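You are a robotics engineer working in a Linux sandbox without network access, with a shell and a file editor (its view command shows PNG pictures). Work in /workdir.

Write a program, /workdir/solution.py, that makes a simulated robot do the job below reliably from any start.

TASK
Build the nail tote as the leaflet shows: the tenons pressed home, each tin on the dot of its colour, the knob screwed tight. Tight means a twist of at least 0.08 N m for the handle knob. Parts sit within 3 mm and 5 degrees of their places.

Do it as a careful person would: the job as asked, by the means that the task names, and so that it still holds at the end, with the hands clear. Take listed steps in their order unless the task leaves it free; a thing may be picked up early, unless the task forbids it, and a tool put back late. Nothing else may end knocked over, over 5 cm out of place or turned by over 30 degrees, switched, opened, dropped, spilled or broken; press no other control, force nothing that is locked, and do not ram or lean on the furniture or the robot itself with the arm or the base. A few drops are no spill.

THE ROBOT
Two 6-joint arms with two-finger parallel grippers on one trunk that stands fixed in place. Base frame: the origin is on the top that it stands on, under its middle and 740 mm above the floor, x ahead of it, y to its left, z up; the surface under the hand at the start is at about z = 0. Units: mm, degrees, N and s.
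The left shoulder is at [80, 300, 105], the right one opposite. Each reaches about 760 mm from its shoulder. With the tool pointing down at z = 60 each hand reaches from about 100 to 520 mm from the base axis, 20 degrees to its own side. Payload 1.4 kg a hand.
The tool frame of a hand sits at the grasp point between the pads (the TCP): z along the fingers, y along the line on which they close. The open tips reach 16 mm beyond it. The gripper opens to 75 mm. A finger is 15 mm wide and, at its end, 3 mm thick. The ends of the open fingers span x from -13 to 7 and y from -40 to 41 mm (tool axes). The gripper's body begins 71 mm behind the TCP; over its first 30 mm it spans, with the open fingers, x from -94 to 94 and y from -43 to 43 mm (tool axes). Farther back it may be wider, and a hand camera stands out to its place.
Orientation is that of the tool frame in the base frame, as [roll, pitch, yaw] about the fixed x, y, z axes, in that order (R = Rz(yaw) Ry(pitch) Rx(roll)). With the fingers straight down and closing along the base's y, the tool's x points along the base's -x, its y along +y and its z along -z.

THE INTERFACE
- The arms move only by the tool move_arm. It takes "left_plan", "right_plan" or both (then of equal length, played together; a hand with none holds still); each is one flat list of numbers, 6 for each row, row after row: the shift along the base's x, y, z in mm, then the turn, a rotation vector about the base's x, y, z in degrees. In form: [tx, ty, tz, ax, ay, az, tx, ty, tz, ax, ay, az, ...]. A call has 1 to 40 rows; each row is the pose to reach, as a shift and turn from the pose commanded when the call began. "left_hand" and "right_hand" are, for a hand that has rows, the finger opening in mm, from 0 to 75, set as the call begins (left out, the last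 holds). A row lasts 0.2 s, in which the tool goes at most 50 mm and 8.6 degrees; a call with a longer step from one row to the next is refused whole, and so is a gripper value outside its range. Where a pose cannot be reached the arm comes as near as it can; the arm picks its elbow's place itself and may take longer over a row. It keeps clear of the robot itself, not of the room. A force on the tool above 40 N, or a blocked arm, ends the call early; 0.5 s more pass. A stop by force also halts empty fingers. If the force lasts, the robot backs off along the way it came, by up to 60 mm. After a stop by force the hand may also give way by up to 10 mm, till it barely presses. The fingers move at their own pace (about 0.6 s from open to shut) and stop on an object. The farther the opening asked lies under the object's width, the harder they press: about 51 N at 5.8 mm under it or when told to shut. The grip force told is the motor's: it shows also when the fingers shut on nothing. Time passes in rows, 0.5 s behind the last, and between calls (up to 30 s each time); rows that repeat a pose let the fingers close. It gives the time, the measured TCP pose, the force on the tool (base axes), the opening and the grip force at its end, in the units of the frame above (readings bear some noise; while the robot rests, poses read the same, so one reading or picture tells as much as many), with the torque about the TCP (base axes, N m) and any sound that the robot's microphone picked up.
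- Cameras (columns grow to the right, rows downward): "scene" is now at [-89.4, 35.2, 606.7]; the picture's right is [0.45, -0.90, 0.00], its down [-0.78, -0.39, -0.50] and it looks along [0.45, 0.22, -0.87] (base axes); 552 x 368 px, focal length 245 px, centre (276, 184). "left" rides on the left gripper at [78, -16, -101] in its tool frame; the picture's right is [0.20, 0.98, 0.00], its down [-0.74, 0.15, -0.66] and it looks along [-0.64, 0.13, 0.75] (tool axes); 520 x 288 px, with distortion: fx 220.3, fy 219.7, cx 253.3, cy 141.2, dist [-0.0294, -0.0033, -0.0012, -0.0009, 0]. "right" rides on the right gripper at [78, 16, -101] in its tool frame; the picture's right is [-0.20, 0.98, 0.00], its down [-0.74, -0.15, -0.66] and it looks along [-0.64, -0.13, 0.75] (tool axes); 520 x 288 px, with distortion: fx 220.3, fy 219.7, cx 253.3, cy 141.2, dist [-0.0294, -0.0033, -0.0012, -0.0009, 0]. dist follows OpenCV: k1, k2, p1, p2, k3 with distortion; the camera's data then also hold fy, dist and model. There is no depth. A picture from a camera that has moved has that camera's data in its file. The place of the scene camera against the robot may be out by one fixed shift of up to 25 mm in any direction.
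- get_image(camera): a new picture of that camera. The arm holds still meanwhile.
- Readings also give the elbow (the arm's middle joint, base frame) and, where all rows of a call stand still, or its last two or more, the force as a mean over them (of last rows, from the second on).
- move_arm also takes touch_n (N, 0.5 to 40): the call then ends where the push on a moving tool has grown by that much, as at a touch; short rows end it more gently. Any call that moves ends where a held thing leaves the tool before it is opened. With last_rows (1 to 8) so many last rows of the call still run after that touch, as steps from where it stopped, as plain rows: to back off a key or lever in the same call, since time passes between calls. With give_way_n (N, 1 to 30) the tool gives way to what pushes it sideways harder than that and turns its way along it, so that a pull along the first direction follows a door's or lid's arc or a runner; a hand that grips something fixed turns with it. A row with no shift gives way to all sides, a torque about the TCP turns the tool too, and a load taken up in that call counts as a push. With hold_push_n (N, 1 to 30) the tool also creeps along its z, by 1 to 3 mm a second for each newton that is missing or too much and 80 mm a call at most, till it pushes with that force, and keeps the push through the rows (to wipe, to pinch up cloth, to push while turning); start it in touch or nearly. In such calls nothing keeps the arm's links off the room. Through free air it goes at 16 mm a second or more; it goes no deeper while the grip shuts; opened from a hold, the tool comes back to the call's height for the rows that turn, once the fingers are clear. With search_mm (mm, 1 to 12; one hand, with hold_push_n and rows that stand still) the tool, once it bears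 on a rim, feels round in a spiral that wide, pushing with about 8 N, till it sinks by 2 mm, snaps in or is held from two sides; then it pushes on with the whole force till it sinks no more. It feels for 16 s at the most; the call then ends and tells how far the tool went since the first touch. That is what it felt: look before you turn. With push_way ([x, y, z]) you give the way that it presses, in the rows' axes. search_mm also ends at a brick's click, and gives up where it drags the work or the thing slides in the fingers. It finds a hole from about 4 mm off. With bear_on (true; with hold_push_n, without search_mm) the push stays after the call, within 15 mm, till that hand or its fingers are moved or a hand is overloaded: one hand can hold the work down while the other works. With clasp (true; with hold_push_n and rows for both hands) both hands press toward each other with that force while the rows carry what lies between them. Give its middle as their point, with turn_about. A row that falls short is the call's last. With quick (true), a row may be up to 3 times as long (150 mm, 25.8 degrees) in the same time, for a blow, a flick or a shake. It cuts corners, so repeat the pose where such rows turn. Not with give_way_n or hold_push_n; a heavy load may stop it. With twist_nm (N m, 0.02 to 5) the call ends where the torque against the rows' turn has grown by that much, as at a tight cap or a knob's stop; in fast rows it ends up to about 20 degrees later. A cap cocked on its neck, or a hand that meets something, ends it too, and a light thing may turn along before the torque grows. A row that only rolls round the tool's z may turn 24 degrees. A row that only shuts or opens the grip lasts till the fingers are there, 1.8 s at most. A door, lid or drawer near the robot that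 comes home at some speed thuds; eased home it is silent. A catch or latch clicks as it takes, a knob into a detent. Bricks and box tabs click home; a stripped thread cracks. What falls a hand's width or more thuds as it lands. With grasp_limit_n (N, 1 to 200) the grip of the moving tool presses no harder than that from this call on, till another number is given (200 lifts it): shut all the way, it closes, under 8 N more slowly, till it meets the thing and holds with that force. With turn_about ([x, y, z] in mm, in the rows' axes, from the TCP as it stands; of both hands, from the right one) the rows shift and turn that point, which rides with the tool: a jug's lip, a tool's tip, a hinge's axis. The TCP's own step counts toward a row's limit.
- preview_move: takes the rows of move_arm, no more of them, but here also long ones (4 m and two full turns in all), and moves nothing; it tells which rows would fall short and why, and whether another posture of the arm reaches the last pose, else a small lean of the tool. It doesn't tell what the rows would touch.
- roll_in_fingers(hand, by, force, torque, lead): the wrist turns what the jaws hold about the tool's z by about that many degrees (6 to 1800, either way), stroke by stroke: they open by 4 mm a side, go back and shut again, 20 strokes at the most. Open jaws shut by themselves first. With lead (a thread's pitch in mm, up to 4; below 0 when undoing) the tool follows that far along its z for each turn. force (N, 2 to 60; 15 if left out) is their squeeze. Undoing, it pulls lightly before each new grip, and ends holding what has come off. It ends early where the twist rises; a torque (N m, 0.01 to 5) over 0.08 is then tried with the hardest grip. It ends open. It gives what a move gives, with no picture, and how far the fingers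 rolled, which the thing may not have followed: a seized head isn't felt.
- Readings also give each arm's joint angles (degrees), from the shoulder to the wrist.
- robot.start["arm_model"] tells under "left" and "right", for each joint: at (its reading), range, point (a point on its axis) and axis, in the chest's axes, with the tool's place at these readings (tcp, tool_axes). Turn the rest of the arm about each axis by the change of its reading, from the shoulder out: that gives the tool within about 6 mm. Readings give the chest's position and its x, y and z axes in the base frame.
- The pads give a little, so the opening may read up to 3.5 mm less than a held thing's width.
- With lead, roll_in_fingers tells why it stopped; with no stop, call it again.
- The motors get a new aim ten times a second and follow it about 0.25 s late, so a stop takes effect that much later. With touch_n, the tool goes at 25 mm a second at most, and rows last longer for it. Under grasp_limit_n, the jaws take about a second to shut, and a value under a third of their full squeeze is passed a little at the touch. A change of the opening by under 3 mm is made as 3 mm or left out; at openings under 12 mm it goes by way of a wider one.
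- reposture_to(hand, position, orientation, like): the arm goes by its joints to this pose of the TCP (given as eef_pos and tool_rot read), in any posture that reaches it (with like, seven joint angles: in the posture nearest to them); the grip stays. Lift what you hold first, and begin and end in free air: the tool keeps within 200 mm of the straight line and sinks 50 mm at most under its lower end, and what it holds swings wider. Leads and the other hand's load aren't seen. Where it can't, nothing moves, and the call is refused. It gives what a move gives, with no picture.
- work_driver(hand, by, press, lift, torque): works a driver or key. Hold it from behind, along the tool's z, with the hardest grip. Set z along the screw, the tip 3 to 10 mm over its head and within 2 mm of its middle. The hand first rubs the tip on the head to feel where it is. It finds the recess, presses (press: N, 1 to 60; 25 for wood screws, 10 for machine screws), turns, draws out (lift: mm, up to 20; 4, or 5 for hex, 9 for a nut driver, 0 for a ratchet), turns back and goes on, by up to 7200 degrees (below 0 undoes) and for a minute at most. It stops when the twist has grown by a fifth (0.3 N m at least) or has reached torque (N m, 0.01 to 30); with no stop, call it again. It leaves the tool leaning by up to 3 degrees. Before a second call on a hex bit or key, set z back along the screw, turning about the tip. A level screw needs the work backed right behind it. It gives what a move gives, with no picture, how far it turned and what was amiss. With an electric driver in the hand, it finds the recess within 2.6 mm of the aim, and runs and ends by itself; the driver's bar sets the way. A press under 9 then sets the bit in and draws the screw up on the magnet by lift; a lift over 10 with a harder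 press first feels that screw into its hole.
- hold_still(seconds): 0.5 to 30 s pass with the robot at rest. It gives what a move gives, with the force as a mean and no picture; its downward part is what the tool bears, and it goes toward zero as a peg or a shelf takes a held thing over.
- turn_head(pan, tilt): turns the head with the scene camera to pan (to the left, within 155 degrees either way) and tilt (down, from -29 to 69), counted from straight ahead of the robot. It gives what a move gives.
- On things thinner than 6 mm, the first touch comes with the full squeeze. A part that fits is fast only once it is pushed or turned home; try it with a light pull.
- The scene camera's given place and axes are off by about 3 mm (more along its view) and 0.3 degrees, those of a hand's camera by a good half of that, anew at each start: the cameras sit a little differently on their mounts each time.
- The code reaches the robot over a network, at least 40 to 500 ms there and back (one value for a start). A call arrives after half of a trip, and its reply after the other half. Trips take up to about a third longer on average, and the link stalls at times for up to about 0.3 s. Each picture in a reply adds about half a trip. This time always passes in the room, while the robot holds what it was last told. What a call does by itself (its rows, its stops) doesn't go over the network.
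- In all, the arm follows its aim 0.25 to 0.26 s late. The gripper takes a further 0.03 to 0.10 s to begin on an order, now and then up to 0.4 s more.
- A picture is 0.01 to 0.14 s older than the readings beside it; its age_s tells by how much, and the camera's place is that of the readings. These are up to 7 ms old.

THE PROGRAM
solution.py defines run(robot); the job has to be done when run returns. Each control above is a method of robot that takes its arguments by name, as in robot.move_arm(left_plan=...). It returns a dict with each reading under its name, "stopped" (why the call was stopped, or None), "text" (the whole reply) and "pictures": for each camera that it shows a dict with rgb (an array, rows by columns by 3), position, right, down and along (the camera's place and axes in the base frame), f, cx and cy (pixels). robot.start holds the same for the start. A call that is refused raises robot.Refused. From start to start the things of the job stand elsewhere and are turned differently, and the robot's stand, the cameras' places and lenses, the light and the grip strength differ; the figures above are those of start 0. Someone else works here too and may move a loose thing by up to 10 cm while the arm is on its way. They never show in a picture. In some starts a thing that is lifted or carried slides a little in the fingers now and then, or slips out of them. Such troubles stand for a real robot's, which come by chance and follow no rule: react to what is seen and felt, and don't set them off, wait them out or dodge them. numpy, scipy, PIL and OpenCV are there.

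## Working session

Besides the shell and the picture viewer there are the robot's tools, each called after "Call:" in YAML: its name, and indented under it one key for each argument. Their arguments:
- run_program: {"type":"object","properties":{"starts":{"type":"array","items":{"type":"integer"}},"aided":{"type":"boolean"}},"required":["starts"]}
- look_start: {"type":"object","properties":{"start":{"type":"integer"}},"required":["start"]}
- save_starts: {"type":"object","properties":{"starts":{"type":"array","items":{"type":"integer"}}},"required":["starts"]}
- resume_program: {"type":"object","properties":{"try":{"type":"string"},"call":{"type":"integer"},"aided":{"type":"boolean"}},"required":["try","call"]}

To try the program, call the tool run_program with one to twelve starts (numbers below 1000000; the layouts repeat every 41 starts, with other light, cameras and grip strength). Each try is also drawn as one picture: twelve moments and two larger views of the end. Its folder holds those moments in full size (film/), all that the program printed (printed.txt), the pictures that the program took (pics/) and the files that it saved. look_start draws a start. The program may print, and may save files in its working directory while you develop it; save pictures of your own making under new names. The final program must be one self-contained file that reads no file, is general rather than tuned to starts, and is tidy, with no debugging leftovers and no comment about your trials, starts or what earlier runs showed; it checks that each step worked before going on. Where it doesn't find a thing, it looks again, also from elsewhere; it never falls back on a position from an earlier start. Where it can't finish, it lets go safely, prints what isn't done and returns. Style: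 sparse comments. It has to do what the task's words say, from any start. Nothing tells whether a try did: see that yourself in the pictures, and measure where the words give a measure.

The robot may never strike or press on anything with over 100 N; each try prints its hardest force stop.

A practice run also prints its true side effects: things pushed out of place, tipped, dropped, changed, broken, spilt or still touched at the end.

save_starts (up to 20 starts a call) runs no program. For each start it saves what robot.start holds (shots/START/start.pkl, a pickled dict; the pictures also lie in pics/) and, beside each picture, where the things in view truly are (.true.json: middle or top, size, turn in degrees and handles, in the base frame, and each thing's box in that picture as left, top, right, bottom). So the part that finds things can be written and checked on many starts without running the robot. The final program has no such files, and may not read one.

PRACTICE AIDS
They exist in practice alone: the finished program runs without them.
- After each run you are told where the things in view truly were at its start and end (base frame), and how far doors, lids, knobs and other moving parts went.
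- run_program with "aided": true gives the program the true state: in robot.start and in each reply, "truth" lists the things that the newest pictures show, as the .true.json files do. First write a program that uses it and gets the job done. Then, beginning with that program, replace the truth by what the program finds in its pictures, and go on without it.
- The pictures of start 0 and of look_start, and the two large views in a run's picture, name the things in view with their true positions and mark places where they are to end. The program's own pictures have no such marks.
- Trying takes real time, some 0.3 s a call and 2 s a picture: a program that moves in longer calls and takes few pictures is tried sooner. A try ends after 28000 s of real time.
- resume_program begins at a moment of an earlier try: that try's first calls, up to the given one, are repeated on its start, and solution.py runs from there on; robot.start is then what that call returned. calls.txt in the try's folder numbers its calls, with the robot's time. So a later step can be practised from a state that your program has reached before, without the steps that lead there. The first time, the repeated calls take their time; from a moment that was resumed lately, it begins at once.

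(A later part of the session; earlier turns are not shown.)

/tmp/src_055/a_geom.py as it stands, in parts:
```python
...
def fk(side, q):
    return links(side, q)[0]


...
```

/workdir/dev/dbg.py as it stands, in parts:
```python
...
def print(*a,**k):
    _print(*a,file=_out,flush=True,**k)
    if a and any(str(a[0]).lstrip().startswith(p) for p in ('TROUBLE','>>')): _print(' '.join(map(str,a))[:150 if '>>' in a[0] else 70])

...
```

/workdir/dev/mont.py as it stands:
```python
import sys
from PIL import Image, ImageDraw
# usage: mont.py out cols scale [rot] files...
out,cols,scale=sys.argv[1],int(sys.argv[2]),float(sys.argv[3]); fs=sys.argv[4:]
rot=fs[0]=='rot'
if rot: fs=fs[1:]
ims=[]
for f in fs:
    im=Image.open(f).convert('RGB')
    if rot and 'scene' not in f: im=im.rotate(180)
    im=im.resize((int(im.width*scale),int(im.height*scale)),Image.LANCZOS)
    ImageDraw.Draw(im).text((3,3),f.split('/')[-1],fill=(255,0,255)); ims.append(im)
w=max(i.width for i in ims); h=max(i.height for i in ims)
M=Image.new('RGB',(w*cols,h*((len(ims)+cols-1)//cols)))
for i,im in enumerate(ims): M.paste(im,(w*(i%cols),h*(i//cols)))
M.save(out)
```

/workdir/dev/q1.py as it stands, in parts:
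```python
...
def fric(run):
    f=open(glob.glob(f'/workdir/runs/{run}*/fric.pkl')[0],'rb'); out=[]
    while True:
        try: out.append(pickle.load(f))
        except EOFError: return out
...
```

Call:
run_program:
  starts: [41,42,46,49,50,51,53,58,59,60,62,63]
  aided: true

```text
start 41: the program ran to its end; ended at 1467 s after 852 calls; force stops 0; side effects: none; picture: runs/055_start41/film.png
truly, at the start (base frame, mm): tote floor middle [210.0, 120.0, 7.0], turned -90.0 degrees; long divider middle [335.0, 90.0, 24.0], turned -90.0 degrees; tote side middle [375.0, 90.0, 24.0], turned -90.0 degrees; tote side middle [415.0, 90.0, 24.0], turned -90.0 degrees; red nail tin middle [83.0, 18.0, 29.0], turned 103.0 degrees; yellow nail tin middle [91.0, 168.0, 29.0], turned -138.0 degrees; blue nail tin middle [350.0, -83.0, 29.0], turned 155.0 degrees; white nail tin middle [211.0, -56.0, 29.0], turned 26.0 degrees; black nail tin middle [86.0, -154.0, 29.0], turned -18.0 degrees; orange nail tin middle [215.0, -147.0, 29.0], turned 33.0 degrees; handle rod middle [359.0, 340.0, 22.0], turned 0.0 degrees; cross divider middle [210.0, 297.0, 30.0], turned -90.0 degrees; cross divider middle [210.0, 339.0, 30.0], turned -90.0 degrees; tote end middle [210.0, 381.0, 87.0], turned -90.0 degrees; tote end middle [210.0, 423.0, 87.0], turned -90.0 degrees; handle knob middle [209.0, -220.0, 11.0], turned -140.0 degrees
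truly, at the end (base frame, mm): tote floor middle [234.0, 69.0, 7.0], turned -90.0 degrees; long divider middle [234.0, 69.0, 34.0], turned -90.0 degrees; tote side middle [292.0, 69.0, 34.0], turned -90.0 degrees; tote side middle [176.0, 69.0, 34.0], turned -90.0 degrees; red nail tin middle [205.0, 132.0, 43.0], turned 11.0 degrees; yellow nail tin middle [206.0, 69.0, 43.0], turned -171.0 degrees; blue nail tin middle [205.0, 6.0, 43.0], turned -141.0 degrees; white nail tin middle [263.0, 132.0, 43.0], turned 85.0 degrees; black nail tin middle [263.0, 68.0, 43.0], turned 103.0 degrees; orange nail tin middle [264.0, 7.0, 43.0], turned -12.0 degrees; handle rod middle [235.0, 70.0, 143.0], turned 1.0 degrees; cross divider middle [234.0, 100.0, 28.0], turned -90.0 degrees; cross divider middle [235.0, 38.0, 28.0], turned -90.0 degrees; tote end middle [235.0, -27.0, 85.0], turned -90.0 degrees; tote end middle [234.0, 165.0, 85.0], turned -90.0 degrees; handle knob middle [236.0, -44.0, 143.0], turned -180.0 degrees
  TROUBLE the blue is not where it was 138 [('set_tin', 2161), ('place
>> LOST blue left t 799.5 [371.   46.8 105.3  -2.   -4.1 -63.8]
>> found blue [329.8 -23.   29. ] tilt 0 t 852 [10.2 -7.   0. ] 0
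>> DONE 1454.1
>> verdict lon 0.0 sid 0.6 sid 0.6 red 1.0 yel 1.0 blu 0.7 whi 0.6 bla 1.3 ora 0.4 rod 1.7 cro 0.3 cro 0.7 end 0.0 end 0.9 kno 1.6

start 42: the program ran to its end; ended at 1752 s after 873 calls; force stops 0; side effects: none; picture: runs/055_start42/film.png
truly, at the start (base frame, mm): tote floor middle [322.0, 139.0, 7.0], turned -94.0 degrees; long divider middle [435.0, 90.0, 24.0], turned -90.0 degrees; tote side middle [475.0, 90.0, 24.0], turned -90.0 degrees; tote side middle [515.0, 90.0, 24.0], turned -90.0 degrees; red nail tin middle [455.0, -103.0, 29.0], turned -8.0 degrees; yellow nail tin middle [385.0, -62.0, 29.0], turned -77.0 degrees; blue nail tin middle [452.0, -193.0, 29.0], turned 137.0 degrees; white nail tin middle [230.0, -38.0, 29.0], turned -170.0 degrees; black nail tin middle [89.0, 41.0, 29.0], turned -95.0 degrees; orange nail tin middle [301.0, -96.0, 29.0], turned -174.0 degrees; handle rod middle [459.0, 340.0, 22.0], turned 0.0 degrees; cross divider middle [310.0, 297.0, 30.0], turned -90.0 degrees; cross divider middle [310.0, 339.0, 30.0], turned -90.0 degrees; tote end middle [310.0, 381.0, 87.0], turned -90.0 degrees; tote end middle [310.0, 423.0, 87.0], turned -90.0 degrees; handle knob middle [123.0, 161.0, 11.0], turned 96.0 degrees
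truly, at the end (base frame, mm): tote floor middle [252.0, 60.0, 7.0], turned -93.0 degrees; long divider middle [251.0, 60.0, 34.0], turned -93.0 degrees; tote side middle [310.0, 57.0, 34.0], turned -93.0 degrees; tote side middle [194.0, 64.0, 34.0], turned -93.0 degrees; red nail tin middle [227.0, 124.0, 43.0], turned 21.0 degrees; yellow nail tin middle [223.0, 63.0, 43.0], turned -31.0 degrees; blue nail tin middle [220.0, -1.0, 43.0], turned 150.0 degrees; white nail tin middle [285.0, 121.0, 43.0], turned -67.0 degrees; black nail tin middle [280.0, 59.0, 43.0], turned -143.0 degrees; orange nail tin middle [277.0, -3.0, 43.0], turned 140.0 degrees; handle rod middle [252.0, 61.0, 143.0], turned 177.0 degrees; cross divider middle [253.0, 91.0, 28.0], turned -94.0 degrees; cross divider middle [250.0, 29.0, 28.0], turned -93.0 degrees; tote end middle [246.0, -36.0, 85.0], turned -93.0 degrees; tote end middle [257.0, 156.0, 85.0], turned -93.0 degrees; handle knob middle [246.0, -53.0, 143.0], turned -3.0 degrees
  TROUBLE the orange is not where it was 110 [('set_tin', 2161), ('pla
>> LOST orange None t 689.5 [291.5 -88.5  -0.   -0.   -0.   -0. ]
>> found orange [ 367.1 -133.9   29. ] tilt 0 t 750 [2.9 2.9 0. ] 0
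>> DONE 1737.0
>> verdict lon 1.0 sid 0.1 sid 0.9 red 0.6 yel 1.4 blu 0.3 whi 0.7 bla 1.1 ora 1.1 rod 1.4 cro 0.7 cro 0.4 end 0.9 end 0.3 kno 1.3

start 46: the program ran to its end; ended at 1395 s after 757 calls; force stops 0; side effects: none; picture: runs/055_start46/film.png
truly, at the start (base frame, mm): tote floor middle [316.0, 14.0, 7.0], turned -88.0 degrees; long divider middle [435.0, -10.0, 24.0], turned -90.0 degrees; tote side middle [475.0, -10.0, 24.0], turned -90.0 degrees; tote side middle [515.0, -10.0, 24.0], turned -90.0 degrees; red nail tin middle [256.0, -164.0, 29.0], turned 81.0 degrees; yellow nail tin middle [252.0, -256.0, 29.0], turned -34.0 degrees; blue nail tin middle [482.0, -299.0, 29.0], turned 15.0 degrees; white nail tin middle [127.0, 42.0, 29.0], turned -35.0 degrees; black nail tin middle [177.0, -294.0, 29.0], turned -16.0 degrees; orange nail tin middle [72.0, -110.0, 29.0], turned 24.0 degrees; handle rod middle [459.0, 240.0, 22.0], turned 0.0 degrees; cross divider middle [310.0, 197.0, 30.0], turned -90.0 degrees; cross divider middle [310.0, 239.0, 30.0], turned -90.0 degrees; tote end middle [310.0, 281.0, 87.0], turned -90.0 degrees; tote end middle [310.0, 323.0, 87.0], turned -90.0 degrees; handle knob middle [396.0, -200.0, 11.0], turned -128.0 degrees
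truly, at the end (base frame, mm): tote floor middle [267.0, 43.0, 7.0], turned -90.0 degrees; long divider middle [267.0, 43.0, 34.0], turned -90.0 degrees; tote side middle [325.0, 43.0, 34.0], turned -90.0 degrees; tote side middle [209.0, 44.0, 34.0], turned -91.0 degrees; red nail tin middle [239.0, 107.0, 43.0], turned 111.0 degrees; yellow nail tin middle [239.0, 44.0, 43.0], turned 25.0 degrees; blue nail tin middle [238.0, -18.0, 43.0], turned -25.0 degrees; white nail tin middle [295.0, 106.0, 43.0], turned -3.0 degrees; black nail tin middle [297.0, 42.0, 43.0], turned 53.0 degrees; orange nail tin middle [296.0, -20.0, 43.0], turned 25.0 degrees; handle rod middle [267.0, 44.0, 144.0], turned 180.0 degrees; cross divider middle [267.0, 74.0, 28.0], turned -91.0 degrees; cross divider middle [267.0, 12.0, 28.0], turned -91.0 degrees; tote end middle [266.0, -53.0, 85.0], turned -90.0 degrees; tote end middle [268.0, 139.0, 85.0], turned -90.0 degrees; handle knob middle [267.0, -70.0, 144.0], turned 0.0 degrees
  TROUBLE the white is not where it was 89 [('set_tin', 2161), ('place
>> LOST white None t 516.4 [111.3  49.7  -0.    0.    0.   -0. ]
>> found white [ 87.9 142.5  29. ] tilt 0 t 608 [16.1 -7.5 -0. ] 0
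>> DONE 1381.6
>> verdict lon 0.0 sid 0.3 sid 0.7 red 1.5 yel 1.3 blu 1.4 whi 1.4 bla 1.3 ora 0.5 rod 1.0 cro 0.2 cro 0.1 end 0.6 end 0.5 kno 1.0

start 49: the program ran to its end; ended at 1394 s after 768 calls; force stops 0; side effects: none; picture: runs/055_start49/film.png
truly, at the start (base frame, mm): tote floor middle [254.0, 69.0, 7.0], turned -33.0 degrees; long divider middle [435.0, 40.0, 24.0], turned -90.0 degrees; tote side middle [475.0, 40.0, 24.0], turned -90.0 degrees; tote side middle [515.0, 40.0, 24.0], turned -90.0 degrees; red nail tin middle [428.0, -101.0, 29.0], turned -159.0 degrees; yellow nail tin middle [410.0, -202.0, 29.0], turned -135.0 degrees; blue nail tin middle [487.0, -245.0, 29.0], turned 69.0 degrees; white nail tin middle [344.0, -103.0, 29.0], turned 173.0 degrees; black nail tin middle [235.0, -154.0, 29.0], turned 135.0 degrees; orange nail tin middle [157.0, -191.0, 29.0], turned 163.0 degrees; handle rod middle [459.0, 290.0, 22.0], turned 0.0 degrees; cross divider middle [310.0, 247.0, 30.0], turned -90.0 degrees; cross divider middle [310.0, 289.0, 30.0], turned -90.0 degrees; tote end middle [310.0, 331.0, 87.0], turned -90.0 degrees; tote end middle [310.0, 373.0, 87.0], turned -90.0 degrees; handle knob middle [343.0, -214.0, 11.0], turned -75.0 degrees
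truly, at the end (base frame, mm): tote floor middle [259.0, 76.0, 7.0], turned -91.0 degrees; long divider middle [259.0, 76.0, 34.0], turned -92.0 degrees; tote side middle [317.0, 75.0, 34.0], turned -92.0 degrees; tote side middle [201.0, 78.0, 34.0], turned -91.0 degrees; red nail tin middle [230.0, 140.0, 43.0], turned -138.0 degrees; yellow nail tin middle [229.0, 77.0, 43.0], turned -73.0 degrees; blue nail tin middle [229.0, 14.0, 43.0], turned 97.0 degrees; white nail tin middle [290.0, 138.0, 43.0], turned -99.0 degrees; black nail tin middle [288.0, 75.0, 43.0], turned 134.0 degrees; orange nail tin middle [286.0, 14.0, 43.0], turned 117.0 degrees; handle rod middle [259.0, 77.0, 143.0], turned 179.0 degrees; cross divider middle [260.0, 107.0, 28.0], turned -92.0 degrees; cross divider middle [258.0, 45.0, 28.0], turned -91.0 degrees; tote end middle [256.0, -20.0, 85.0], turned -92.0 degrees; tote end middle [261.0, 172.0, 85.0], turned -92.0 degrees; handle knob middle [256.0, -37.0, 143.0], turned -1.0 degrees
>> slid rod 6.4 169
>> DONE 1379.1
>> verdict lon 0.0 sid 0.2 sid 0.8 red 1.6 yel 1.1 blu 0.2 whi 0.7 bla 0.4 ora 1.3 rod 1.4 cro 0.4 cro 0.4 end 1.1 end 0.1 kno 1.6

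start 50: the program ran to its end; ended at 1960 s after 1003 calls; force stops 0; side effects: none; picture: runs/055_start50/film.png
truly, at the start (base frame, mm): tote floor middle [255.0, 212.0, 7.0], turned 176.0 degrees; long divider middle [435.0, 140.0, 24.0], turned -90.0 degrees; tote side middle [475.0, 140.0, 24.0], turned -90.0 degrees; tote side middle [515.0, 140.0, 24.0], turned -90.0 degrees; red nail tin middle [322.0, 13.0, 29.0], turned -73.0 degrees; yellow nail tin middle [212.0, 55.0, 29.0], turned -165.0 degrees; blue nail tin middle [121.0, 58.0, 29.0], turned -111.0 degrees; white nail tin middle [490.0, -157.0, 29.0], turned 117.0 degrees; black nail tin middle [374.0, -199.0, 29.0], turned -70.0 degrees; orange nail tin middle [363.0, -95.0, 29.0], turned -61.0 degrees; handle rod middle [459.0, 390.0, 22.0], turned 0.0 degrees; cross divider middle [310.0, 347.0, 30.0], turned -90.0 degrees; cross divider middle [310.0, 389.0, 30.0], turned -90.0 degrees; tote end middle [310.0, 431.0, 87.0], turned -90.0 degrees; tote end middle [310.0, 473.0, 87.0], turned -90.0 degrees; handle knob middle [412.0, 13.0, 11.0], turned 34.0 degrees
truly, at the end (base frame, mm): tote floor middle [255.0, 61.0, 7.0], turned -92.0 degrees; long divider middle [255.0, 60.0, 34.0], turned -92.0 degrees; tote side middle [312.0, 59.0, 34.0], turned -92.0 degrees; tote side middle [196.0, 63.0, 34.0], turned -92.0 degrees; red nail tin middle [229.0, 125.0, 43.0], turned 74.0 degrees; yellow nail tin middle [227.0, 63.0, 43.0], turned 125.0 degrees; blue nail tin middle [223.0, -1.0, 43.0], turned -125.0 degrees; white nail tin middle [285.0, 121.0, 43.0], turned -140.0 degrees; black nail tin middle [283.0, 60.0, 43.0], turned -40.0 degrees; orange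 nail tin middle [282.0, -3.0, 43.0], turned -153.0 degrees; handle rod middle [255.0, 61.0, 143.0], turned 178.0 degrees; cross divider middle [256.0, 92.0, 28.0], turned -92.0 degrees; cross divider middle [253.0, 30.0, 28.0], turned -92.0 degrees; tote end middle [251.0, -35.0, 85.0], turned -92.0 degrees; tote end middle [258.0, 157.0, 85.0], turned 88.0 degrees; handle knob middle [251.0, -53.0, 143.0], turned -2.0 degrees
  TROUBLE the end 2 is not where it was 64 [('fit_panel', 2274), ('ins
>> LOST end 2 left t 406.9 [330.4 286.4 150.7 -11.9 -26.4   9.5]
>> found end 2 [369.3 324.3  20.9] tilt 98 t 470 [  5.7 -10.3   0.1] 98
  TROUBLE the fingers have missed the end 2 76 [('fit_panel', 2274), (
  TROUBLE the orange is not where it was 135 [('set_tin', 2161), ('pla
>> LOST orange None t 952.5 [359.6 -84.7   0.    0.   -0.    0. ]
>> found orange [408.1 -34.5  29. ] tilt 0 t 1012 [  3.9 -10.5   0. ] 0
  TROUBLE the blue is not where it was 168 [('set_tin', 2161), ('place
>> LOST blue left t 1195.4 [223.5   4.9  86.8  -0.3  -1.3 -62. ]
>> found blue [195.5  31.1  82.7] tilt 0 t 1259 [ 3.5 -9.1  0.3] 0
>> DONE 1944.5
>> verdict lon 1.0 sid 1.0 sid 1.1 red 0.9 yel 1.4 blu 1.0 whi 1.9 bla 1.0 ora 0.5 rod 1.0 cro 0.1 cro 0.9 end 0.7 end 0.5 kno 0.9

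start 51: the program ran to its end; ended at 1532 s after 835 calls; force stops 0; side effects: none; picture: runs/055_start51/film.png
truly, at the start (base frame, mm): tote floor middle [249.0, 142.0, 7.0], turned -85.0 degrees; long divider middle [385.0, 90.0, 24.0], turned -90.0 degrees; tote side middle [425.0, 90.0, 24.0], turned -90.0 degrees; tote side middle [465.0, 90.0, 24.0], turned -90.0 degrees; red nail tin middle [258.0, -47.0, 29.0], turned 125.0 degrees; yellow nail tin middle [244.0, -268.0, 29.0], turned -3.0 degrees; blue nail tin middle [92.0, -52.0, 29.0], turned 73.0 degrees; white nail tin middle [65.0, 86.0, 29.0], turned 152.0 degrees; black nail tin middle [185.0, -103.0, 29.0], turned 152.0 degrees; orange nail tin middle [507.0, -154.0, 29.0], turned 71.0 degrees; handle rod middle [409.0, 340.0, 22.0], turned 0.0 degrees; cross divider middle [260.0, 297.0, 30.0], turned -90.0 degrees; cross divider middle [260.0, 339.0, 30.0], turned -90.0 degrees; tote end middle [260.0, 381.0, 87.0], turned -90.0 degrees; tote end middle [260.0, 423.0, 87.0], turned -90.0 degrees; handle knob middle [108.0, 155.0, 11.0], turned 28.0 degrees
truly, at the end (base frame, mm): tote floor middle [259.0, 65.0, 7.0], turned -91.0 degrees; long divider middle [259.0, 65.0, 34.0], turned -91.0 degrees; tote side middle [317.0, 65.0, 34.0], turned -91.0 degrees; tote side middle [201.0, 66.0, 34.0], turned -91.0 degrees; red nail tin middle [231.0, 129.0, 43.0], turned 126.0 degrees; yellow nail tin middle [231.0, 66.0, 43.0], turned 74.0 degrees; blue nail tin middle [230.0, 3.0, 43.0], turned 117.0 degrees; white nail tin middle [290.0, 127.0, 43.0], turned 139.0 degrees; black nail tin middle [289.0, 66.0, 43.0], turned 137.0 degrees; orange nail tin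 middle [288.0, 3.0, 43.0], turned 41.0 degrees; handle rod middle [258.0, 66.0, 143.0], turned 179.0 degrees; cross divider middle [259.0, 96.0, 28.0], turned -91.0 degrees; cross divider middle [259.0, 34.0, 28.0], turned -90.0 degrees; tote end middle [258.0, -31.0, 85.0], turned -91.0 degrees; tote end middle [260.0, 161.0, 85.0], turned -91.0 degrees; handle knob middle [257.0, -48.0, 143.0], turned 179.0 degrees
>> DONE 1518.0
>> verdict lon 0.0 sid 1.2 sid 0.2 red 1.0 yel 1.1 blu 1.3 whi 0.7 bla 1.9 ora 1.7 rod 1.8 cro 0.7 cro 0.6 end 1.0 end 1.1 kno 1.4

start 53: the program ran to its end; ended at 1573 s after 863 calls; force stops 0; side effects: none; picture: runs/055_start53/film.png
truly, at the start (base frame, mm): tote floor middle [265.0, 190.0, 7.0], turned -95.0 degrees; long divider middle [385.0, 140.0, 24.0], turned -90.0 degrees; tote side middle [425.0, 140.0, 24.0], turned -90.0 degrees; tote side middle [465.0, 140.0, 24.0], turned -90.0 degrees; red nail tin middle [115.0, 105.0, 29.0], turned -55.0 degrees; yellow nail tin middle [144.0, -6.0, 29.0], turned -180.0 degrees; blue nail tin middle [138.0, -185.0, 29.0], turned -21.0 degrees; white nail tin middle [300.0, 11.0, 29.0], turned 128.0 degrees; black nail tin middle [398.0, -80.0, 29.0], turned -52.0 degrees; orange nail tin middle [210.0, -34.0, 29.0], turned 148.0 degrees; handle rod middle [409.0, 390.0, 22.0], turned 0.0 degrees; cross divider middle [260.0, 347.0, 30.0], turned -90.0 degrees; cross divider middle [260.0, 389.0, 30.0], turned -90.0 degrees; tote end middle [260.0, 431.0, 87.0], turned -90.0 degrees; tote end middle [260.0, 473.0, 87.0], turned -90.0 degrees; handle knob middle [221.0, -144.0, 11.0], turned 59.0 degrees
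truly, at the end (base frame, mm): tote floor middle [260.0, 79.0, 7.0], turned -91.0 degrees; long divider middle [260.0, 80.0, 34.0], turned -91.0 degrees; tote side middle [318.0, 78.0, 34.0], turned -91.0 degrees; tote side middle [202.0, 80.0, 34.0], turned -91.0 degrees; red nail tin middle [233.0, 143.0, 43.0], turned -84.0 degrees; yellow nail tin middle [233.0, 80.0, 43.0], turned 172.0 degrees; blue nail tin middle [230.0, 17.0, 43.0], turned 9.0 degrees; white nail tin middle [290.0, 142.0, 43.0], turned 65.0 degrees; black nail tin middle [291.0, 80.0, 43.0], turned -41.0 degrees; orange nail tin middle [287.0, 15.0, 43.0], turned 42.0 degrees; handle rod middle [260.0, 80.0, 143.0], turned 179.0 degrees; cross divider middle [261.0, 110.0, 28.0], turned -91.0 degrees; cross divider middle [260.0, 48.0, 28.0], turned -91.0 degrees; tote end middle [258.0, -17.0, 85.0], turned -91.0 degrees; tote end middle [262.0, 175.0, 85.0], turned -91.0 degrees; handle knob middle [258.0, -34.0, 143.0], turned -2.0 degrees
>> DONE 1559.6
>> verdict lon 1.0 sid 0.2 sid 0.1 red 1.2 yel 2.0 blu 0.2 whi 1.1 bla 2.6 ora 1.2 rod 1.5 cro 0.4 cro 0.6 end 0.2 end 0.1 kno 1.4

start 58: the program ran to its end; ended at 1534 s after 830 calls; force stops 0; side effects: none; picture: runs/055_start58/film.png
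truly, at the start (base frame, mm): tote floor middle [195.0, 103.0, 7.0], turned 168.0 degrees; long divider middle [385.0, 90.0, 24.0], turned -90.0 degrees; tote side middle [425.0, 90.0, 24.0], turned -90.0 degrees; tote side middle [465.0, 90.0, 24.0], turned -90.0 degrees; red nail tin middle [240.0, -227.0, 29.0], turned 133.0 degrees; yellow nail tin middle [84.0, -62.0, 29.0], turned 150.0 degrees; blue nail tin middle [494.0, -159.0, 29.0], turned -169.0 degrees; white nail tin middle [101.0, -181.0, 29.0], turned -80.0 degrees; black nail tin middle [354.0, -51.0, 29.0], turned 119.0 degrees; orange nail tin middle [263.0, -141.0, 29.0], turned 90.0 degrees; handle rod middle [409.0, 340.0, 22.0], turned 0.0 degrees; cross divider middle [260.0, 297.0, 30.0], turned -90.0 degrees; cross divider middle [260.0, 339.0, 30.0], turned -90.0 degrees; tote end middle [260.0, 381.0, 87.0], turned -90.0 degrees; tote end middle [260.0, 423.0, 87.0], turned -90.0 degrees; handle knob middle [397.0, -198.0, 11.0], turned 145.0 degrees
truly, at the end (base frame, mm): tote floor middle [239.0, 84.0, 7.0], turned -90.0 degrees; long divider middle [239.0, 84.0, 34.0], turned -90.0 degrees; tote side middle [297.0, 84.0, 34.0], turned -90.0 degrees; tote side middle [181.0, 85.0, 34.0], turned -90.0 degrees; red nail tin middle [211.0, 148.0, 43.0], turned 134.0 degrees; yellow nail tin middle [209.0, 85.0, 43.0], turned 150.0 degrees; blue nail tin middle [211.0, 22.0, 43.0], turned -165.0 degrees; white nail tin middle [267.0, 148.0, 43.0], turned 12.0 degrees; black nail tin middle [270.0, 85.0, 43.0], turned 121.0 degrees; orange nail tin middle [268.0, 22.0, 43.0], turned 8.0 degrees; handle rod middle [239.0, 85.0, 144.0], turned -180.0 degrees; cross divider middle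 [239.0, 115.0, 28.0], turned -90.0 degrees; cross divider middle [239.0, 53.0, 28.0], turned -90.0 degrees; tote end middle [239.0, -12.0, 85.0], turned -90.0 degrees; tote end middle [239.0, 180.0, 85.0], turned -90.0 degrees; handle knob middle [239.0, -29.0, 144.0], turned -180.0 degrees
  TROUBLE the left arm would meet the robot 97 [('set_tin', 2161), ('p
>> DONE 1520.6
>> verdict lon 0.0 sid 0.4 sid 0.7 red 1.5 yel 1.3 blu 1.4 whi 2.2 bla 2.3 ora 0.8 rod 1.1 cro 0.2 cro 0.2 end 0.5 end 0.6 kno 1.2

start 59: the program ran to its end; ended at 1600 s after 794 calls; force stops 0; side effects: none; picture: runs/055_start59/film.png
truly, at the start (base frame, mm): tote floor middle [264.0, 201.0, 7.0], turned -13.0 degrees; long divider middle [435.0, 140.0, 24.0], turned -90.0 degrees; tote side middle [475.0, 140.0, 24.0], turned -90.0 degrees; tote side middle [515.0, 140.0, 24.0], turned -90.0 degrees; red nail tin middle [440.0, -103.0, 29.0], turned 68.0 degrees; yellow nail tin middle [543.0, -94.0, 29.0], turned -78.0 degrees; blue nail tin middle [128.0, 30.0, 29.0], turned -103.0 degrees; white nail tin middle [375.0, -46.0, 29.0], turned 0.0 degrees; black nail tin middle [221.0, -142.0, 29.0], turned -108.0 degrees; orange nail tin middle [268.0, -30.0, 29.0], turned -22.0 degrees; handle rod middle [459.0, 390.0, 22.0], turned 0.0 degrees; cross divider middle [310.0, 347.0, 30.0], turned -90.0 degrees; cross divider middle [310.0, 389.0, 30.0], turned -90.0 degrees; tote end middle [310.0, 431.0, 87.0], turned -90.0 degrees; tote end middle [310.0, 473.0, 87.0], turned -90.0 degrees; handle knob middle [305.0, 58.0, 11.0], turned -49.0 degrees
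truly, at the end (base frame, mm): tote floor middle [254.0, 72.0, 7.0], turned -91.0 degrees; long divider middle [254.0, 72.0, 34.0], turned -91.0 degrees; tote side middle [312.0, 72.0, 34.0], turned -91.0 degrees; tote side middle [196.0, 74.0, 34.0], turned -91.0 degrees; red nail tin middle [227.0, 136.0, 43.0], turned 97.0 degrees; yellow nail tin middle [226.0, 73.0, 43.0], turned -48.0 degrees; blue nail tin middle [225.0, 10.0, 43.0], turned -90.0 degrees; white nail tin middle [284.0, 133.0, 43.0], turned 76.0 degrees; black nail tin middle [283.0, 72.0, 43.0], turned -108.0 degrees; orange nail tin middle [282.0, 9.0, 43.0], turned -128.0 degrees; handle rod middle [255.0, 73.0, 143.0], turned 179.0 degrees; cross divider middle [255.0, 103.0, 28.0], turned -91.0 degrees; cross divider middle [254.0, 41.0, 28.0], turned -91.0 degrees; tote end middle [253.0, -24.0, 85.0], turned -91.0 degrees; tote end middle [256.0, 168.0, 85.0], turned -91.0 degrees; handle knob middle [253.0, -41.0, 143.0], turned -1.0 degrees
>> DONE 1586.6
>> verdict lon 0.0 sid 1.0 sid 1.0 red 1.3 yel 1.1 blu 1.1 whi 1.0 bla 0.5 ora 0.1 rod 1.7 cro 0.4 cro 0.5 end 0.7 end 0.2 kno 1.7

start 60: the program ran to its end; ended at 1490 s after 893 calls; force stops 0; side effects: none; picture: runs/055_start60/film.png
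truly, at the start (base frame, mm): tote floor middle [264.0, 139.0, 7.0], turned -96.0 degrees; long divider middle [385.0, 140.0, 24.0], turned -90.0 degrees; tote side middle [425.0, 140.0, 24.0], turned -90.0 degrees; tote side middle [465.0, 140.0, 24.0], turned -90.0 degrees; red nail tin middle [443.0, -23.0, 29.0], turned -68.0 degrees; yellow nail tin middle [12.0, -95.0, 29.0], turned -74.0 degrees; blue nail tin middle [214.0, -76.0, 29.0], turned -52.0 degrees; white nail tin middle [411.0, -98.0, 29.0], turned 149.0 degrees; black nail tin middle [544.0, -87.0, 29.0], turned 78.0 degrees; orange nail tin middle [169.0, -146.0, 29.0], turned -6.0 degrees; handle rod middle [409.0, 390.0, 22.0], turned 0.0 degrees; cross divider middle [260.0, 347.0, 30.0], turned -90.0 degrees; cross divider middle [260.0, 389.0, 30.0], turned -90.0 degrees; tote end middle [260.0, 431.0, 87.0], turned -90.0 degrees; tote end middle [260.0, 473.0, 87.0], turned -90.0 degrees; handle knob middle [118.0, 99.0, 11.0], turned 9.0 degrees
truly, at the end (base frame, mm): tote floor middle [236.0, 161.0, 7.0], turned -104.0 degrees; long divider middle [235.0, 161.0, 34.0], turned -104.0 degrees; tote side middle [292.0, 147.0, 34.0], turned -104.0 degrees; tote side middle [179.0, 175.0, 34.0], turned -104.0 degrees; red nail tin middle [223.0, 229.0, 43.0], turned -54.0 degrees; yellow nail tin middle [208.0, 168.0, 43.0], turned -24.0 degrees; blue nail tin middle [194.0, 106.0, 43.0], turned -68.0 degrees; white nail tin middle [280.0, 215.0, 43.0], turned -134.0 degrees; black nail tin middle [264.0, 154.0, 43.0], turned 49.0 degrees; orange nail tin middle [249.0, 93.0, 43.0], turned -68.0 degrees; handle rod middle [236.0, 161.0, 143.0], turned -14.0 degrees; cross divider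 middle [243.0, 191.0, 28.0], turned -104.0 degrees; cross divider middle [228.0, 131.0, 28.0], turned -104.0 degrees; tote end middle [213.0, 67.0, 85.0], turned -104.0 degrees; tote end middle [259.0, 254.0, 85.0], turned -104.0 degrees; handle knob middle [194.0, 5.0, 13.0], turned 8.0 degrees
  TROUBLE the blue is not where it was 129 [('set_tin', 2161), ('place
>> LOST blue None t 734.9 [197.8 -75.6  -0.1  -0.    0.   -0. ]
>> found blue [ 243.5 -153.    29. ] tilt 0 t 792 [16.5 -0.   0. ] 0
  TROUBLE the tote has been pushed 166 [('check_tins', 2220), ('place_
  TROUBLE the tote has been pushed 168 [('check_tins', 2214), ('measur
  TROUBLE the right arm cannot stand there 173 [('check_tins', 2214), 
  TROUBLE no hand can get at the rod 234 [('fit_knob', 2539), ('start_
  TROUBLE no hand can get at the rod 237 [('fit_knob', 2539), ('start_
  TROUBLE no hand can get at the rod 240 [('fit_knob', 2539), ('start_
  TROUBLE no hand can get at the rod 243 [('fit_knob', 2539), ('start_
  TROUBLE no hand can get at the rod 246 [('fit_knob', 2539), ('start_
  TROUBLE no hand can get at the rod 249 [('fit_knob', 2539), ('start_
  TROUBLE no hand can get at the rod 252 [('fit_knob', 2539), ('start_
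  TROUBLE no hand can get at the rod 255 [('fit_knob', 2539), ('start_
  TROUBLE no hand can get at the rod 258 [('fit_knob', 2539), ('start_
  TROUBLE no hand can get at the rod 261 [('fit_knob', 2539), ('start_
  TROUBLE no hand can get at the rod 264 [('fit_knob', 2539), ('start_
  TROUBLE no hand can get at the rod 267 [('fit_knob', 2539), ('start_
>> verdict lon 1.0 sid 0.3 sid 0.8 red 0.3 yel 0.1 blu 1.9 whi 0.8 bla 0.1 ora 0.3 rod 1.0 cro 0.5 cro 0.5 end 0.9 end 0.4 kno 139.5
CRASH Blocked('no hand can get at the rod') [('fit_knob', 2539), ('start_knob', 2558), ('hold_rod', 2535), ('take', 1976)]

start 62: the program ran to its end; ended at 1365 s after 782 calls; force stops 0; side effects: none; picture: runs/055_start62/film.png
truly, at the start (base frame, mm): tote floor middle [274.0, 71.0, 7.0], turned -83.0 degrees; long divider middle [385.0, 40.0, 24.0], turned -90.0 degrees; tote side middle [425.0, 40.0, 24.0], turned -90.0 degrees; tote side middle [465.0, 40.0, 24.0], turned -90.0 degrees; red nail tin middle [490.0, -231.0, 29.0], turned -67.0 degrees; yellow nail tin middle [112.0, 71.0, 29.0], turned -142.0 degrees; blue nail tin middle [405.0, -179.0, 29.0], turned 58.0 degrees; white nail tin middle [181.0, -118.0, 29.0], turned -24.0 degrees; black nail tin middle [328.0, -128.0, 29.0], turned 96.0 degrees; orange nail tin middle [206.0, -199.0, 29.0], turned 107.0 degrees; handle rod middle [409.0, 290.0, 22.0], turned 0.0 degrees; cross divider middle [260.0, 247.0, 30.0], turned -90.0 degrees; cross divider middle [260.0, 289.0, 30.0], turned -90.0 degrees; tote end middle [260.0, 335.0, 87.0], turned -90.0 degrees; tote end middle [260.0, 373.0, 87.0], turned -90.0 degrees; handle knob middle [139.0, -25.0, 11.0], turned 113.0 degrees
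truly, at the end (base frame, mm): tote floor middle [265.0, 70.0, 7.0], turned -93.0 degrees; long divider middle [265.0, 70.0, 34.0], turned -93.0 degrees; tote side middle [323.0, 67.0, 34.0], turned -93.0 degrees; tote side middle [207.0, 73.0, 34.0], turned -93.0 degrees; red nail tin middle [239.0, 135.0, 43.0], turned -24.0 degrees; yellow nail tin middle [236.0, 72.0, 43.0], turned -141.0 degrees; blue nail tin middle [234.0, 9.0, 43.0], turned 54.0 degrees; white nail tin middle [297.0, 132.0, 43.0], turned 3.0 degrees; black nail tin middle [294.0, 69.0, 43.0], turned 109.0 degrees; orange nail tin middle [291.0, 6.0, 43.0], turned 59.0 degrees; handle rod middle [265.0, 71.0, 144.0], turned 177.0 degrees; cross divider middle [266.0, 101.0, 28.0], turned -93.0 degrees; cross divider middle [263.0, 39.0, 28.0], turned -93.0 degrees; tote end middle [260.0, -26.0, 85.0], turned -93.0 degrees; tote end middle [270.0, 166.0, 85.0], turned -93.0 degrees; handle knob middle [260.0, -43.0, 144.0], turned 177.0 degrees
  TROUBLE the yellow is not where it was 123 [('set_tin', 2161), ('pla
>> LOST yellow right t 661.0 [110.8  69.7  70.9   1.2   0.5  72.9]
>> found yellow [119.   62.4  29. ] tilt 0 t 724 [11.   3.6  0. ] 0
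>> DONE 1351.9
>> verdict lon 0.0 sid 0.2 sid 0.2 red 1.2 yel 0.6 blu 1.0 whi 1.0 bla 0.4 ora 0.2 rod 1.0 cro 0.5 cro 0.5 end 0.4 end 0.3 kno 1.0

start 63: the program ran to its end; ended at 1559 s after 805 calls; force stops 0; side effects: none; picture: runs/055_start63/film.png
truly, at the start (base frame, mm): tote floor middle [194.0, 54.0, 7.0], turned 13.0 degrees; long divider middle [385.0, -10.0, 24.0], turned -90.0 degrees; tote side middle [425.0, -10.0, 24.0], turned -90.0 degrees; tote side middle [465.0, -10.0, 24.0], turned -90.0 degrees; red nail tin middle [172.0, -235.0, 29.0], turned 13.0 degrees; yellow nail tin middle [305.0, -326.0, 29.0], turned -147.0 degrees; blue nail tin middle [477.0, -246.0, 29.0], turned 178.0 degrees; white nail tin middle [238.0, -132.0, 29.0], turned -155.0 degrees; black nail tin middle [375.0, -206.0, 29.0], turned 85.0 degrees; orange nail tin middle [135.0, -99.0, 29.0], turned 116.0 degrees; handle rod middle [409.0, 240.0, 22.0], turned 0.0 degrees; cross divider middle [260.0, 197.0, 30.0], turned -90.0 degrees; cross divider middle [260.0, 239.0, 30.0], turned -90.0 degrees; tote end middle [260.0, 281.0, 87.0], turned -90.0 degrees; tote end middle [260.0, 323.0, 87.0], turned -90.0 degrees; handle knob middle [272.0, -206.0, 11.0], turned 86.0 degrees
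truly, at the end (base frame, mm): tote floor middle [261.0, 49.0, 7.0], turned -90.0 degrees; long divider middle [261.0, 49.0, 34.0], turned -90.0 degrees; tote side middle [319.0, 48.0, 34.0], turned -90.0 degrees; tote side middle [203.0, 49.0, 34.0], turned -90.0 degrees; red nail tin middle [233.0, 112.0, 43.0], turned 47.0 degrees; yellow nail tin middle [232.0, 49.0, 43.0], turned -72.0 degrees; blue nail tin middle [231.0, -15.0, 43.0], turned 131.0 degrees; white nail tin middle [293.0, 110.0, 43.0], turned -82.0 degrees; black nail tin middle [291.0, 49.0, 43.0], turned 110.0 degrees; orange nail tin middle [291.0, -13.0, 43.0], turned 71.0 degrees; handle rod middle [261.0, 49.0, 143.0], turned 0.0 degrees; cross divider middle [261.0, 80.0, 28.0], turned -91.0 degrees; cross divider middle [261.0, 18.0, 28.0], turned -90.0 degrees; tote end middle [260.0, -47.0, 85.0], turned -91.0 degrees; tote end middle [262.0, 145.0, 85.0], turned -90.0 degrees; handle knob middle [261.0, -65.0, 143.0], turned 180.0 degrees
>> DONE 1545.1
>> verdict lon 0.0 sid 0.1 sid 0.9 red 0.1 yel 0.4 blu 2.0 whi 2.2 bla 1.1 ora 2.2 rod 1.0 cro 0.5 cro 0.5 end 0.5 end 0.6 kno 2.0
```

```bash
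cd /workdir/runs/055_start60; grep -n "CK tins" log.txt; awk '/CK tins on/,/CK rod/' log.txt | cut -c1-210 | head -70
```

```text
248:== CK tins on their dots call 501 pic 142 t 830.4
== CK tins on their dots call 501 pic 142 t 830.4
  see 143 l floor 0.17 long 0.50 side1 0.46 side2 0.61 cross1 0.57 cross2 0.58 end1 0.47 end2 0.49 rod 0.31 white 0.41 black 0.31 orange 0.40 red 0.38 yellow 0.45 blue 0.56 tote 0.46
  see 144 l floor 0.23 long 0.69 side1 0.47 side2 0.59 cross1 0.51 cross2 0.44 end1 0.45 end2 0.43 white 0.56 black 0.33 orange 0.40 yellow 0.59 blue 0.35 tote 0.46
  see 145 r floor 0.33 long 0.60 side1 0.60 side2 0.44 cross1 0.67 cross2 0.69 end1 0.57 end2 0.64 rod 0.43 white 0.57 black 0.47 orange 0.60 red 0.59 yellow 0.49 blue 0.53 tote 0.57
  see 146 r floor 0.38 long 0.59 side1 0.52 side2 0.75 cross1 0.70 cross2 0.66 end1 0.61 end2 0.68 rod 0.58 white 0.43 black 0.44 orange 0.52 red 0.67 yellow 0.54 blue 0.45 tote 0.59
  tins [-1.1 -1.5] [-2.   2.8] [ 1.7 -0.7] [-1.2 -0.6] [-1.2 -1.5] [ 1.7 -0.8]
  tin right 8.6 52.0
  see 147 r floor 0.17 long 0.79 side1 0.63 side2 0.68 cross1 0.54 end2 0.65 rod 0.46 white 0.43 black 0.44 red 0.53 yellow 0.36 tote 0.55
  see 148 r floor 0.16 long 0.72 side1 0.66 side2 0.77 cross1 0.54 end2 0.69 rod 0.52 white 0.45 black 0.50 red 0.44 yellow 0.48 tote 0.56
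  pick white right [ -3.3   6.5 -21.1] [ 1.8 -0.5  1.7] [ 1.4 -0.5  1.1] 8.6
  grip right 0 39.4 50.1
  see 149 r floor 0.65 long 0.84 side1 0.69 side2 0.65 cross1 0.52 cross2 0.75 end2 0.69 rod 0.52 white 0.59 black 0.44 red 0.59 yellow 0.41 tote 0.59
  see 150 r floor 0.29 long 0.81 side1 0.65 side2 0.63 cross1 0.51 cross2 0.73 end2 0.60 rod 0.52 white 0.61 black 0.38 red 0.58 yellow 0.40 tote 0.54
  grip right 49.0 49.4 0.0
  see 151 r floor 0.60 long 0.81 side1 0.70 side2 0.67 cross1 0.52 end2 0.66 rod 0.48 white 0.44 black 0.40 red 0.50 yellow 0.37 tote 0.57
  set [ 0.4 -0.   2.3 -0.2  1.  -1.6] [0.8 1.2]
  tin right 17.2 24.999999999999996
  see 152 r floor 0.29 long 0.73 side1 0.57 side2 0.44 cross1 0.75 cross2 0.64 end1 0.53 end2 0.57 white 0.12 black 0.39 orange 0.43 red 0.50 yellow 0.53 tote 0.54
  see 153 r floor 0.26 long 0.71 side1 0.45 side2 0.45 cross1 0.67 cross2 0.60 end1 0.51 end2 0.57 white 0.09 black 0.32 orange 0.41 red 0.53 yellow 0.49 tote 0.51
  pick black right [  1.6   0.8 -21. ] [-0.2  0.7  2. ] [-0.5 -1.  -0.2] 17.2
  grip right 0 39.6 49.9
  see 154 r floor 0.28 long 0.67 side1 0.52 side2 0.51 cross1 0.50 cross2 0.56 end1 0.53 end2 0.56 white 0.11 black 0.55 orange 0.41 red 0.49 yellow 0.41 tote 0.51
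  see 155 r floor 0.22 long 0.68 side1 0.55 side2 0.66 cross1 0.55 cross2 0.62 end1 0.47 end2 0.66 white 0.15 black 0.47 orange 0.43 red 0.51 yellow 0.44 tote 0.55
  see 156 r floor 0.29 long 0.72 side1 0.57 side2 0.72 cross1 0.56 cross2 0.68 end1 0.53 end2 0.57 rod 0.40 white 0.25 black 0.51 orange 0.55 red 0.47 yellow 0.45 tote 0.57
  grip right 49.0 49.7 0.1
  see 157 r floor 0.20 long 0.69 side1 0.61 side2 0.74 cross1 0.64 cross2 0.70 end1 0.56 end2 0.59 rod 0.46 white 0.35 black 0.46 orange 0.58 red 0.51 yellow 0.50 tote 0.58
  set [-0.4  0.6  2.1  1.   0.2 15.1] [-0.3 -0.9]
  make way right
  tin left 10.9 52.0
  see 158 l floor 0.31 long 0.66 side1 0.52 side2 0.60 cross2 0.45 end1 0.43 black 0.31 orange 0.36 yellow 0.34 blue 0.40 tote 0.43
  see 159 l floor 0.26 long 0.62 side1 0.51 side2 0.63 cross2 0.36 end1 0.45 black 0.25 orange 0.36 yellow 0.40 blue 0.40 tote 0.42
  pick orange left [ -3.9  -6.6 -21.5] [2.6 0.5 1.9] [ 1.   0.7 -0.5] 10.9
  grip left 0 39.6 50.0
  see 160 l floor 0.17 long 0.58 side1 0.46 side2 0.57 cross1 0.81 cross2 0.31 end1 0.47 black 0.22 orange 0.36 yellow 0.39 blue 0.42 tote 0.39
  grip left 49.0 48.7 0.0
  see 161 l floor 0.27 long 0.57 side1 0.55 side2 0.53 cross2 0.46 end1 0.42 black 0.27 orange 0.32 yellow 0.32 blue 0.44 tote 0.42
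  set [-0.4  0.3  3.4  0.6  0.4 -0.7] [-0.3  0.1]
  make way left
  tin right 12.1 15.0
  see 162 r floor 0.30 long 0.61 side1 0.71 side2 0.72 cross1 0.71 cross2 0.57 end1 0.67 end2 0.48 white 0.23 black 0.48 orange 0.48 red 0.44 yellow 0.47 blue 0.45 tote 0.54
  see 163 r floor 0.35 long 0.59 side1 0.67 side2 0.78 cross1 0.53 cross2 0.53 end1 0.59 end2 0.55 white 0.17 black 0.41 orange 0.52 red 0.43 yellow 0.52 blue 0.50 tote 0.54
  pick yellow right [  1.2  -1.2 -23.6] [-0.9  1.7  2.1] [-1.4 -0.1  0.3] 12.1
  grip right 0 39.4 49.8
  see 164 r floor 0.38 long 0.53 side1 0.58 side2 0.78 cross1 0.53 cross2 0.51 end1 0.64 end2 0.59 white 0.21 black 0.37 orange 0.45 red 0.42 yellow 0.57 blue 0.51 tote 0.54
  see 165 r floor 0.57 long 0.34 side1 0.29 side2 0.61 cross1 0.67 cross2 0.47 end1 0.57 end2 0.44 rod 0.11 white 0.19 black 0.48 red 0.49 yellow 0.51 blue 0.63 tote 0.53
  see 166 r tote 0.00
  sought tote 30.9 [225.1 105.   14.   -0.   -0.  -91.2]
  TROUBLE the tote has been pushed 166 [('check_tins', 2220), ('place_tin', 2179), ('look', 1720)]
  see 167 s floor 0.46 long 0.38 side1 0.60 side2 0.62 cross2 0.45 end1 0.49 end2 0.70 rod 0.38 orange 0.59 yellow 0.28 blue 0.62 tote 0.55
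  aside yellow right 35.3 [  -0.5   -0.1   58.7    0.  -179.7   -0.3] [ 240. -160.    0.    0.    0.   30.]
  see 168 r tote 0.00
  sought tote 83.4 [ 221.8  162.9   14.    -0.    -0.  -104.4]
  TROUBLE the tote has been pushed 168 [('check_tins', 2214), ('measure_tins', 2226), ('set_tin', 2161), ('place_tin', 2167)]
  see 169 s floor 0.57 long 0.70 side1 0.56 side2 0.69 cross1 0.67 cross2 0.63 end1 0.62 end2 0.66 rod 0.38 white 0.60 black 0.70 orange 0.71 red 0.79 yellow 0.52 blue 0.67 tote 0.65
  aside yellow right 34.6 [  -0.6   -0.1   58.8    0.  -179.7   -0.3] [ 240. -140.    0.    0.    0.   45.]
  see 170 r floor 0.69 side1 0.68 side2 0.46 cross1 0.46 cross2 0.47 end1 0.54 end2 0.42 white 0.80 black 0.37 orange 0.68 yellow 0.62 blue 0.25 tote 0.56
  put yellow [-0.9 -1.2  0.9  0.   0.  -0.5]
  grip right 49.0 49.2 0.1
  see 171 r floor 0.72 side1 0.33 side2 0.49 cross1 0.26 cross2 0.12 end1 0.48 end2 0.32 rod 0.36 white 0.65 black 0.43 orange 0.56 yellow 0.57 tote 0.50
  tin right 11.6 20.0
  see 172 r floor 0.72 side1 0.77 side2 0.50 cross1 0.34 cross2 0.27 end1 0.55 end2 0.50 white 0.62 black 0.46 orange 0.52 yellow 0.54 blue 0.50 tote 0.58
  see 173 r floor 0.71 side1 0.76 side2 0.43 cross1 0.51 cross2 0.19 end1 0.61 end2 0.60 white 0.48 black 0.28 orange 0.50 yellow 0.50 blue 0.47 tote 0.60
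  pick yellow right [  2.5   2.8 -20.2] [-0.4  0.5  1.8] [-0.2 -0.1  0.9] 11.6
  grip right 0 39.4 49.8
  retrace right 6
  TROUBLE the right arm cannot stand there 173 [('check_tins', 2214), ('measure_tins', 2226), ('set_tin', 2161), ('place_tin', 2176)]
  see 174 s floor 0.60 long 0.65 side1 0.50 side2 0.76 cross1 0.63 cross2 0.63 end1 0.61 end2 0.63 rod 0.39 white 0.55 black 0.69 orange 0.78 red 0.80 yellow 0.54 blue 0.66 tote 0.65
  tin right 6.6 20.0
  see 175 r floor 0.48 long 0.49 side1 0.61 side2 0.55 cross1 0.48 cross2 0.58 end1 0.37 end2 0.60 rod 0.33 white 0.47 black 0.61 orange 0.64 yellow 0.58 tote 0.54
  see 176 r floor 0.36 long 0.56 side1 0.61 side2 0.48 cross1 0.45 cross2 0.68 end1 0.22 end2 0.46 rod 0.42 white 0.57 black 0.57 orange 0.63 yellow 0.60 blue 0.60 tote 0.53
```

```bash
cd /workdir/dev; R=../runs/055_start60; python3 mont.py /tmp/a.png 3 0.5 $R/o163_r.jpg $R/o164_r.jpg $R/o165_r.jpg $R/o166_r.jpg $R/o167_s.jpg $R/o168_r.jpg; cat lib.py; cat > q70.py <<'E'
import lib,sys,pickle
from lib import *
np.set_printoptions(precision=1,suppress=True,linewidth=200)
run=sys.argv[1]
f=open('/workdir/runs/%s/fric.pkl'%run,'rb'); L=[]
while True:
    try: L.append(pickle.load(f))
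    except EOFError: break
a,b=map(int,sys.argv[2:4])
print(len(L))
for k,(side,q0,aims,aim,q,st,load,f1,f2,force) in list(enumerate(L))[a:b]:
    print(k,side[0],f1,f2,load,len(aims),fk(side,q)[:3,3],fk(side,aim)[:3,3]-fk(side,q)[:3,3],'F',force)
E
python3 q70.py 055_start60 0 0; grep -n "" $R/calls.txt | sed -n '560,585p' | cut -c1-120
```

```text
import glob,os,pickle,json,time
_d=os.path.dirname(os.path.abspath(__file__))
exec(compile(''.join(open(f).read() for f in sorted(glob.glob(_d+'/src/*.py'))),'all.py','exec'))
np.set_printoptions(precision=2,suppress=True,linewidth=200)
def loadpic(f):
    d=json.load(open(f.replace('.png','.json'))); d['rgb']=cv2.imread(f)[...,::-1].copy(); return View(f.split('_')[-1][:-4],d)
def overlay(w,v,names,k=2,mask=True):
    im=cv2.resize(v.rgb,None,fx=k,fy=k,interpolation=cv2.INTER_CUBIC)
    if mask:
        for c in cv2.findContours(cv2.resize(v.free,None,fx=k,fy=k,interpolation=0),cv2.RETR_LIST,cv2.CHAIN_APPROX_NONE)[0]: cv2.polylines(im,[c],True,(255,0,255))
    for o in w.outlines(v,names).values():
        for u in v.pixel(o.points): cv2.circle(im,(int((u[0]+.5)*k),int((u[1]+.5)*k)),1 if k>2 else 0,(0,255,255),-1)
    return im if v.camera=='scene' else im[::-1,::-1]
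def save(ims,cols=2,out='/tmp/a.png'):
    w=max(i.shape[1] for i in ims); h=max(i.shape[0] for i in ims); M=np.zeros((h*((len(ims)+cols-1)//cols),w*cols,3),np.uint8)
    for k,i in enumerate(ims): M[h*(k//cols):h*(k//cols)+i.shape[0],w*(k%cols):w*(k%cols)+i.shape[1]]=i
    cv2.imwrite(out,M[...,::-1])
def readpose(d,side):
    r,p,y=d[side+'_tool_rot']; return pose(Rz(y)@Ry(p)@Rx(r),d[side+'_eef_pos'])
def from_truth(w,truth,sig=.5):
    cnt={}
    for t in truth:
        n=t['name']; c=np.array(t['centre']); s=[sig,sig,.1,.1,.1,sig]
        def num(k): cnt[k]=cnt.get(k,0)+1; return '%s %d'%(k,cnt[k])
        if n=='tote floor': w.put('floor',pose(Rz(t['yaw']),c+[0,0,7]),s,kind='floor')
        elif n=='long divider': w.put('long',pose(Rz(t['yaw']),c-[0,0,20]),s,kind='long')
        elif n=='tote side': w.put(num('side'),pose(Rz(t['yaw']),c-[0,0,20]),s,kind='side')
        elif n=='cross divider': w.put(num('cross'),pose(Rz(t['yaw']+90),c-[0,0,14]),s,kind='cross')
        elif n=='tote end': w.put(num('end'),pose(Rz(t['yaw']+90),c-[0,0,71]),s,kind='end')
        elif n=='handle rod': w.put('rod',pose(Rz(-90),c),[1,1,1,.1,.5,.5],kind='rod')
        elif n.endswith('tin'): w.put(n.split()[0],pose(p=c-[0,0,29]),s,kind='tin')
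        elif n=='handle knob': w.put('knob',pose(p=c-[0,0,11]),s,kind='knob')

def replay(run,k):
    d,vd,png,names,a=pickle.load(open(glob.glob(f'/workdir/runs/{run}{"" if os.path.isdir("/workdir/runs/"+run) else "*"}/s%03d.pkl'%k)[0],'rb'))
    w=World(); w.__dict__.update(d); im=cv2.imdecode(png,-1); T=vd['read']
    v=View(vd['camera'],dict(rgb=im[...,:3],right=T[:3,0],down=T[:3,1],along=T[:3,2],position=T[:3,3],f=vd['focal'][0],fy=vd['focal'][1],cx=vd['centre'][0]+.5,cy=vd['centre'][1]+.5,dist=vd['lens']))
    v.free=np.ascontiguousarray(im[...,3]); return w,v,names,a
594
560:560 919.7 s move_arm
561:561 921.5 s move_arm
562:562 921.6 s get_image
563:563 923.5 s move_arm
564:564 923.6 s get_image
565:565 924.9 s move_arm
566:566 926.5 s move_arm
567:567 927.6 s move_arm
568:568 928.6 s move_arm
569:569 930.2 s move_arm
570:570 931.0 s move_arm
571:571 931.1 s get_image
572:572 932.7 s move_arm
573:573 933.7 s move_arm
574:574 935.3 s move_arm
575:575 936.9 s move_arm
576:576 937.0 s get_image
577:577 942.9 s move_arm
578:578 944.7 s move_arm
579:579 950.3 s move_arm
580:580 950.4 s get_image
581:581 952.6 s move_arm
582:582 952.7 s get_image
583:583 954.2 s move_arm
584:584 955.2 s move_arm
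585:585 956.2 s move_arm
```

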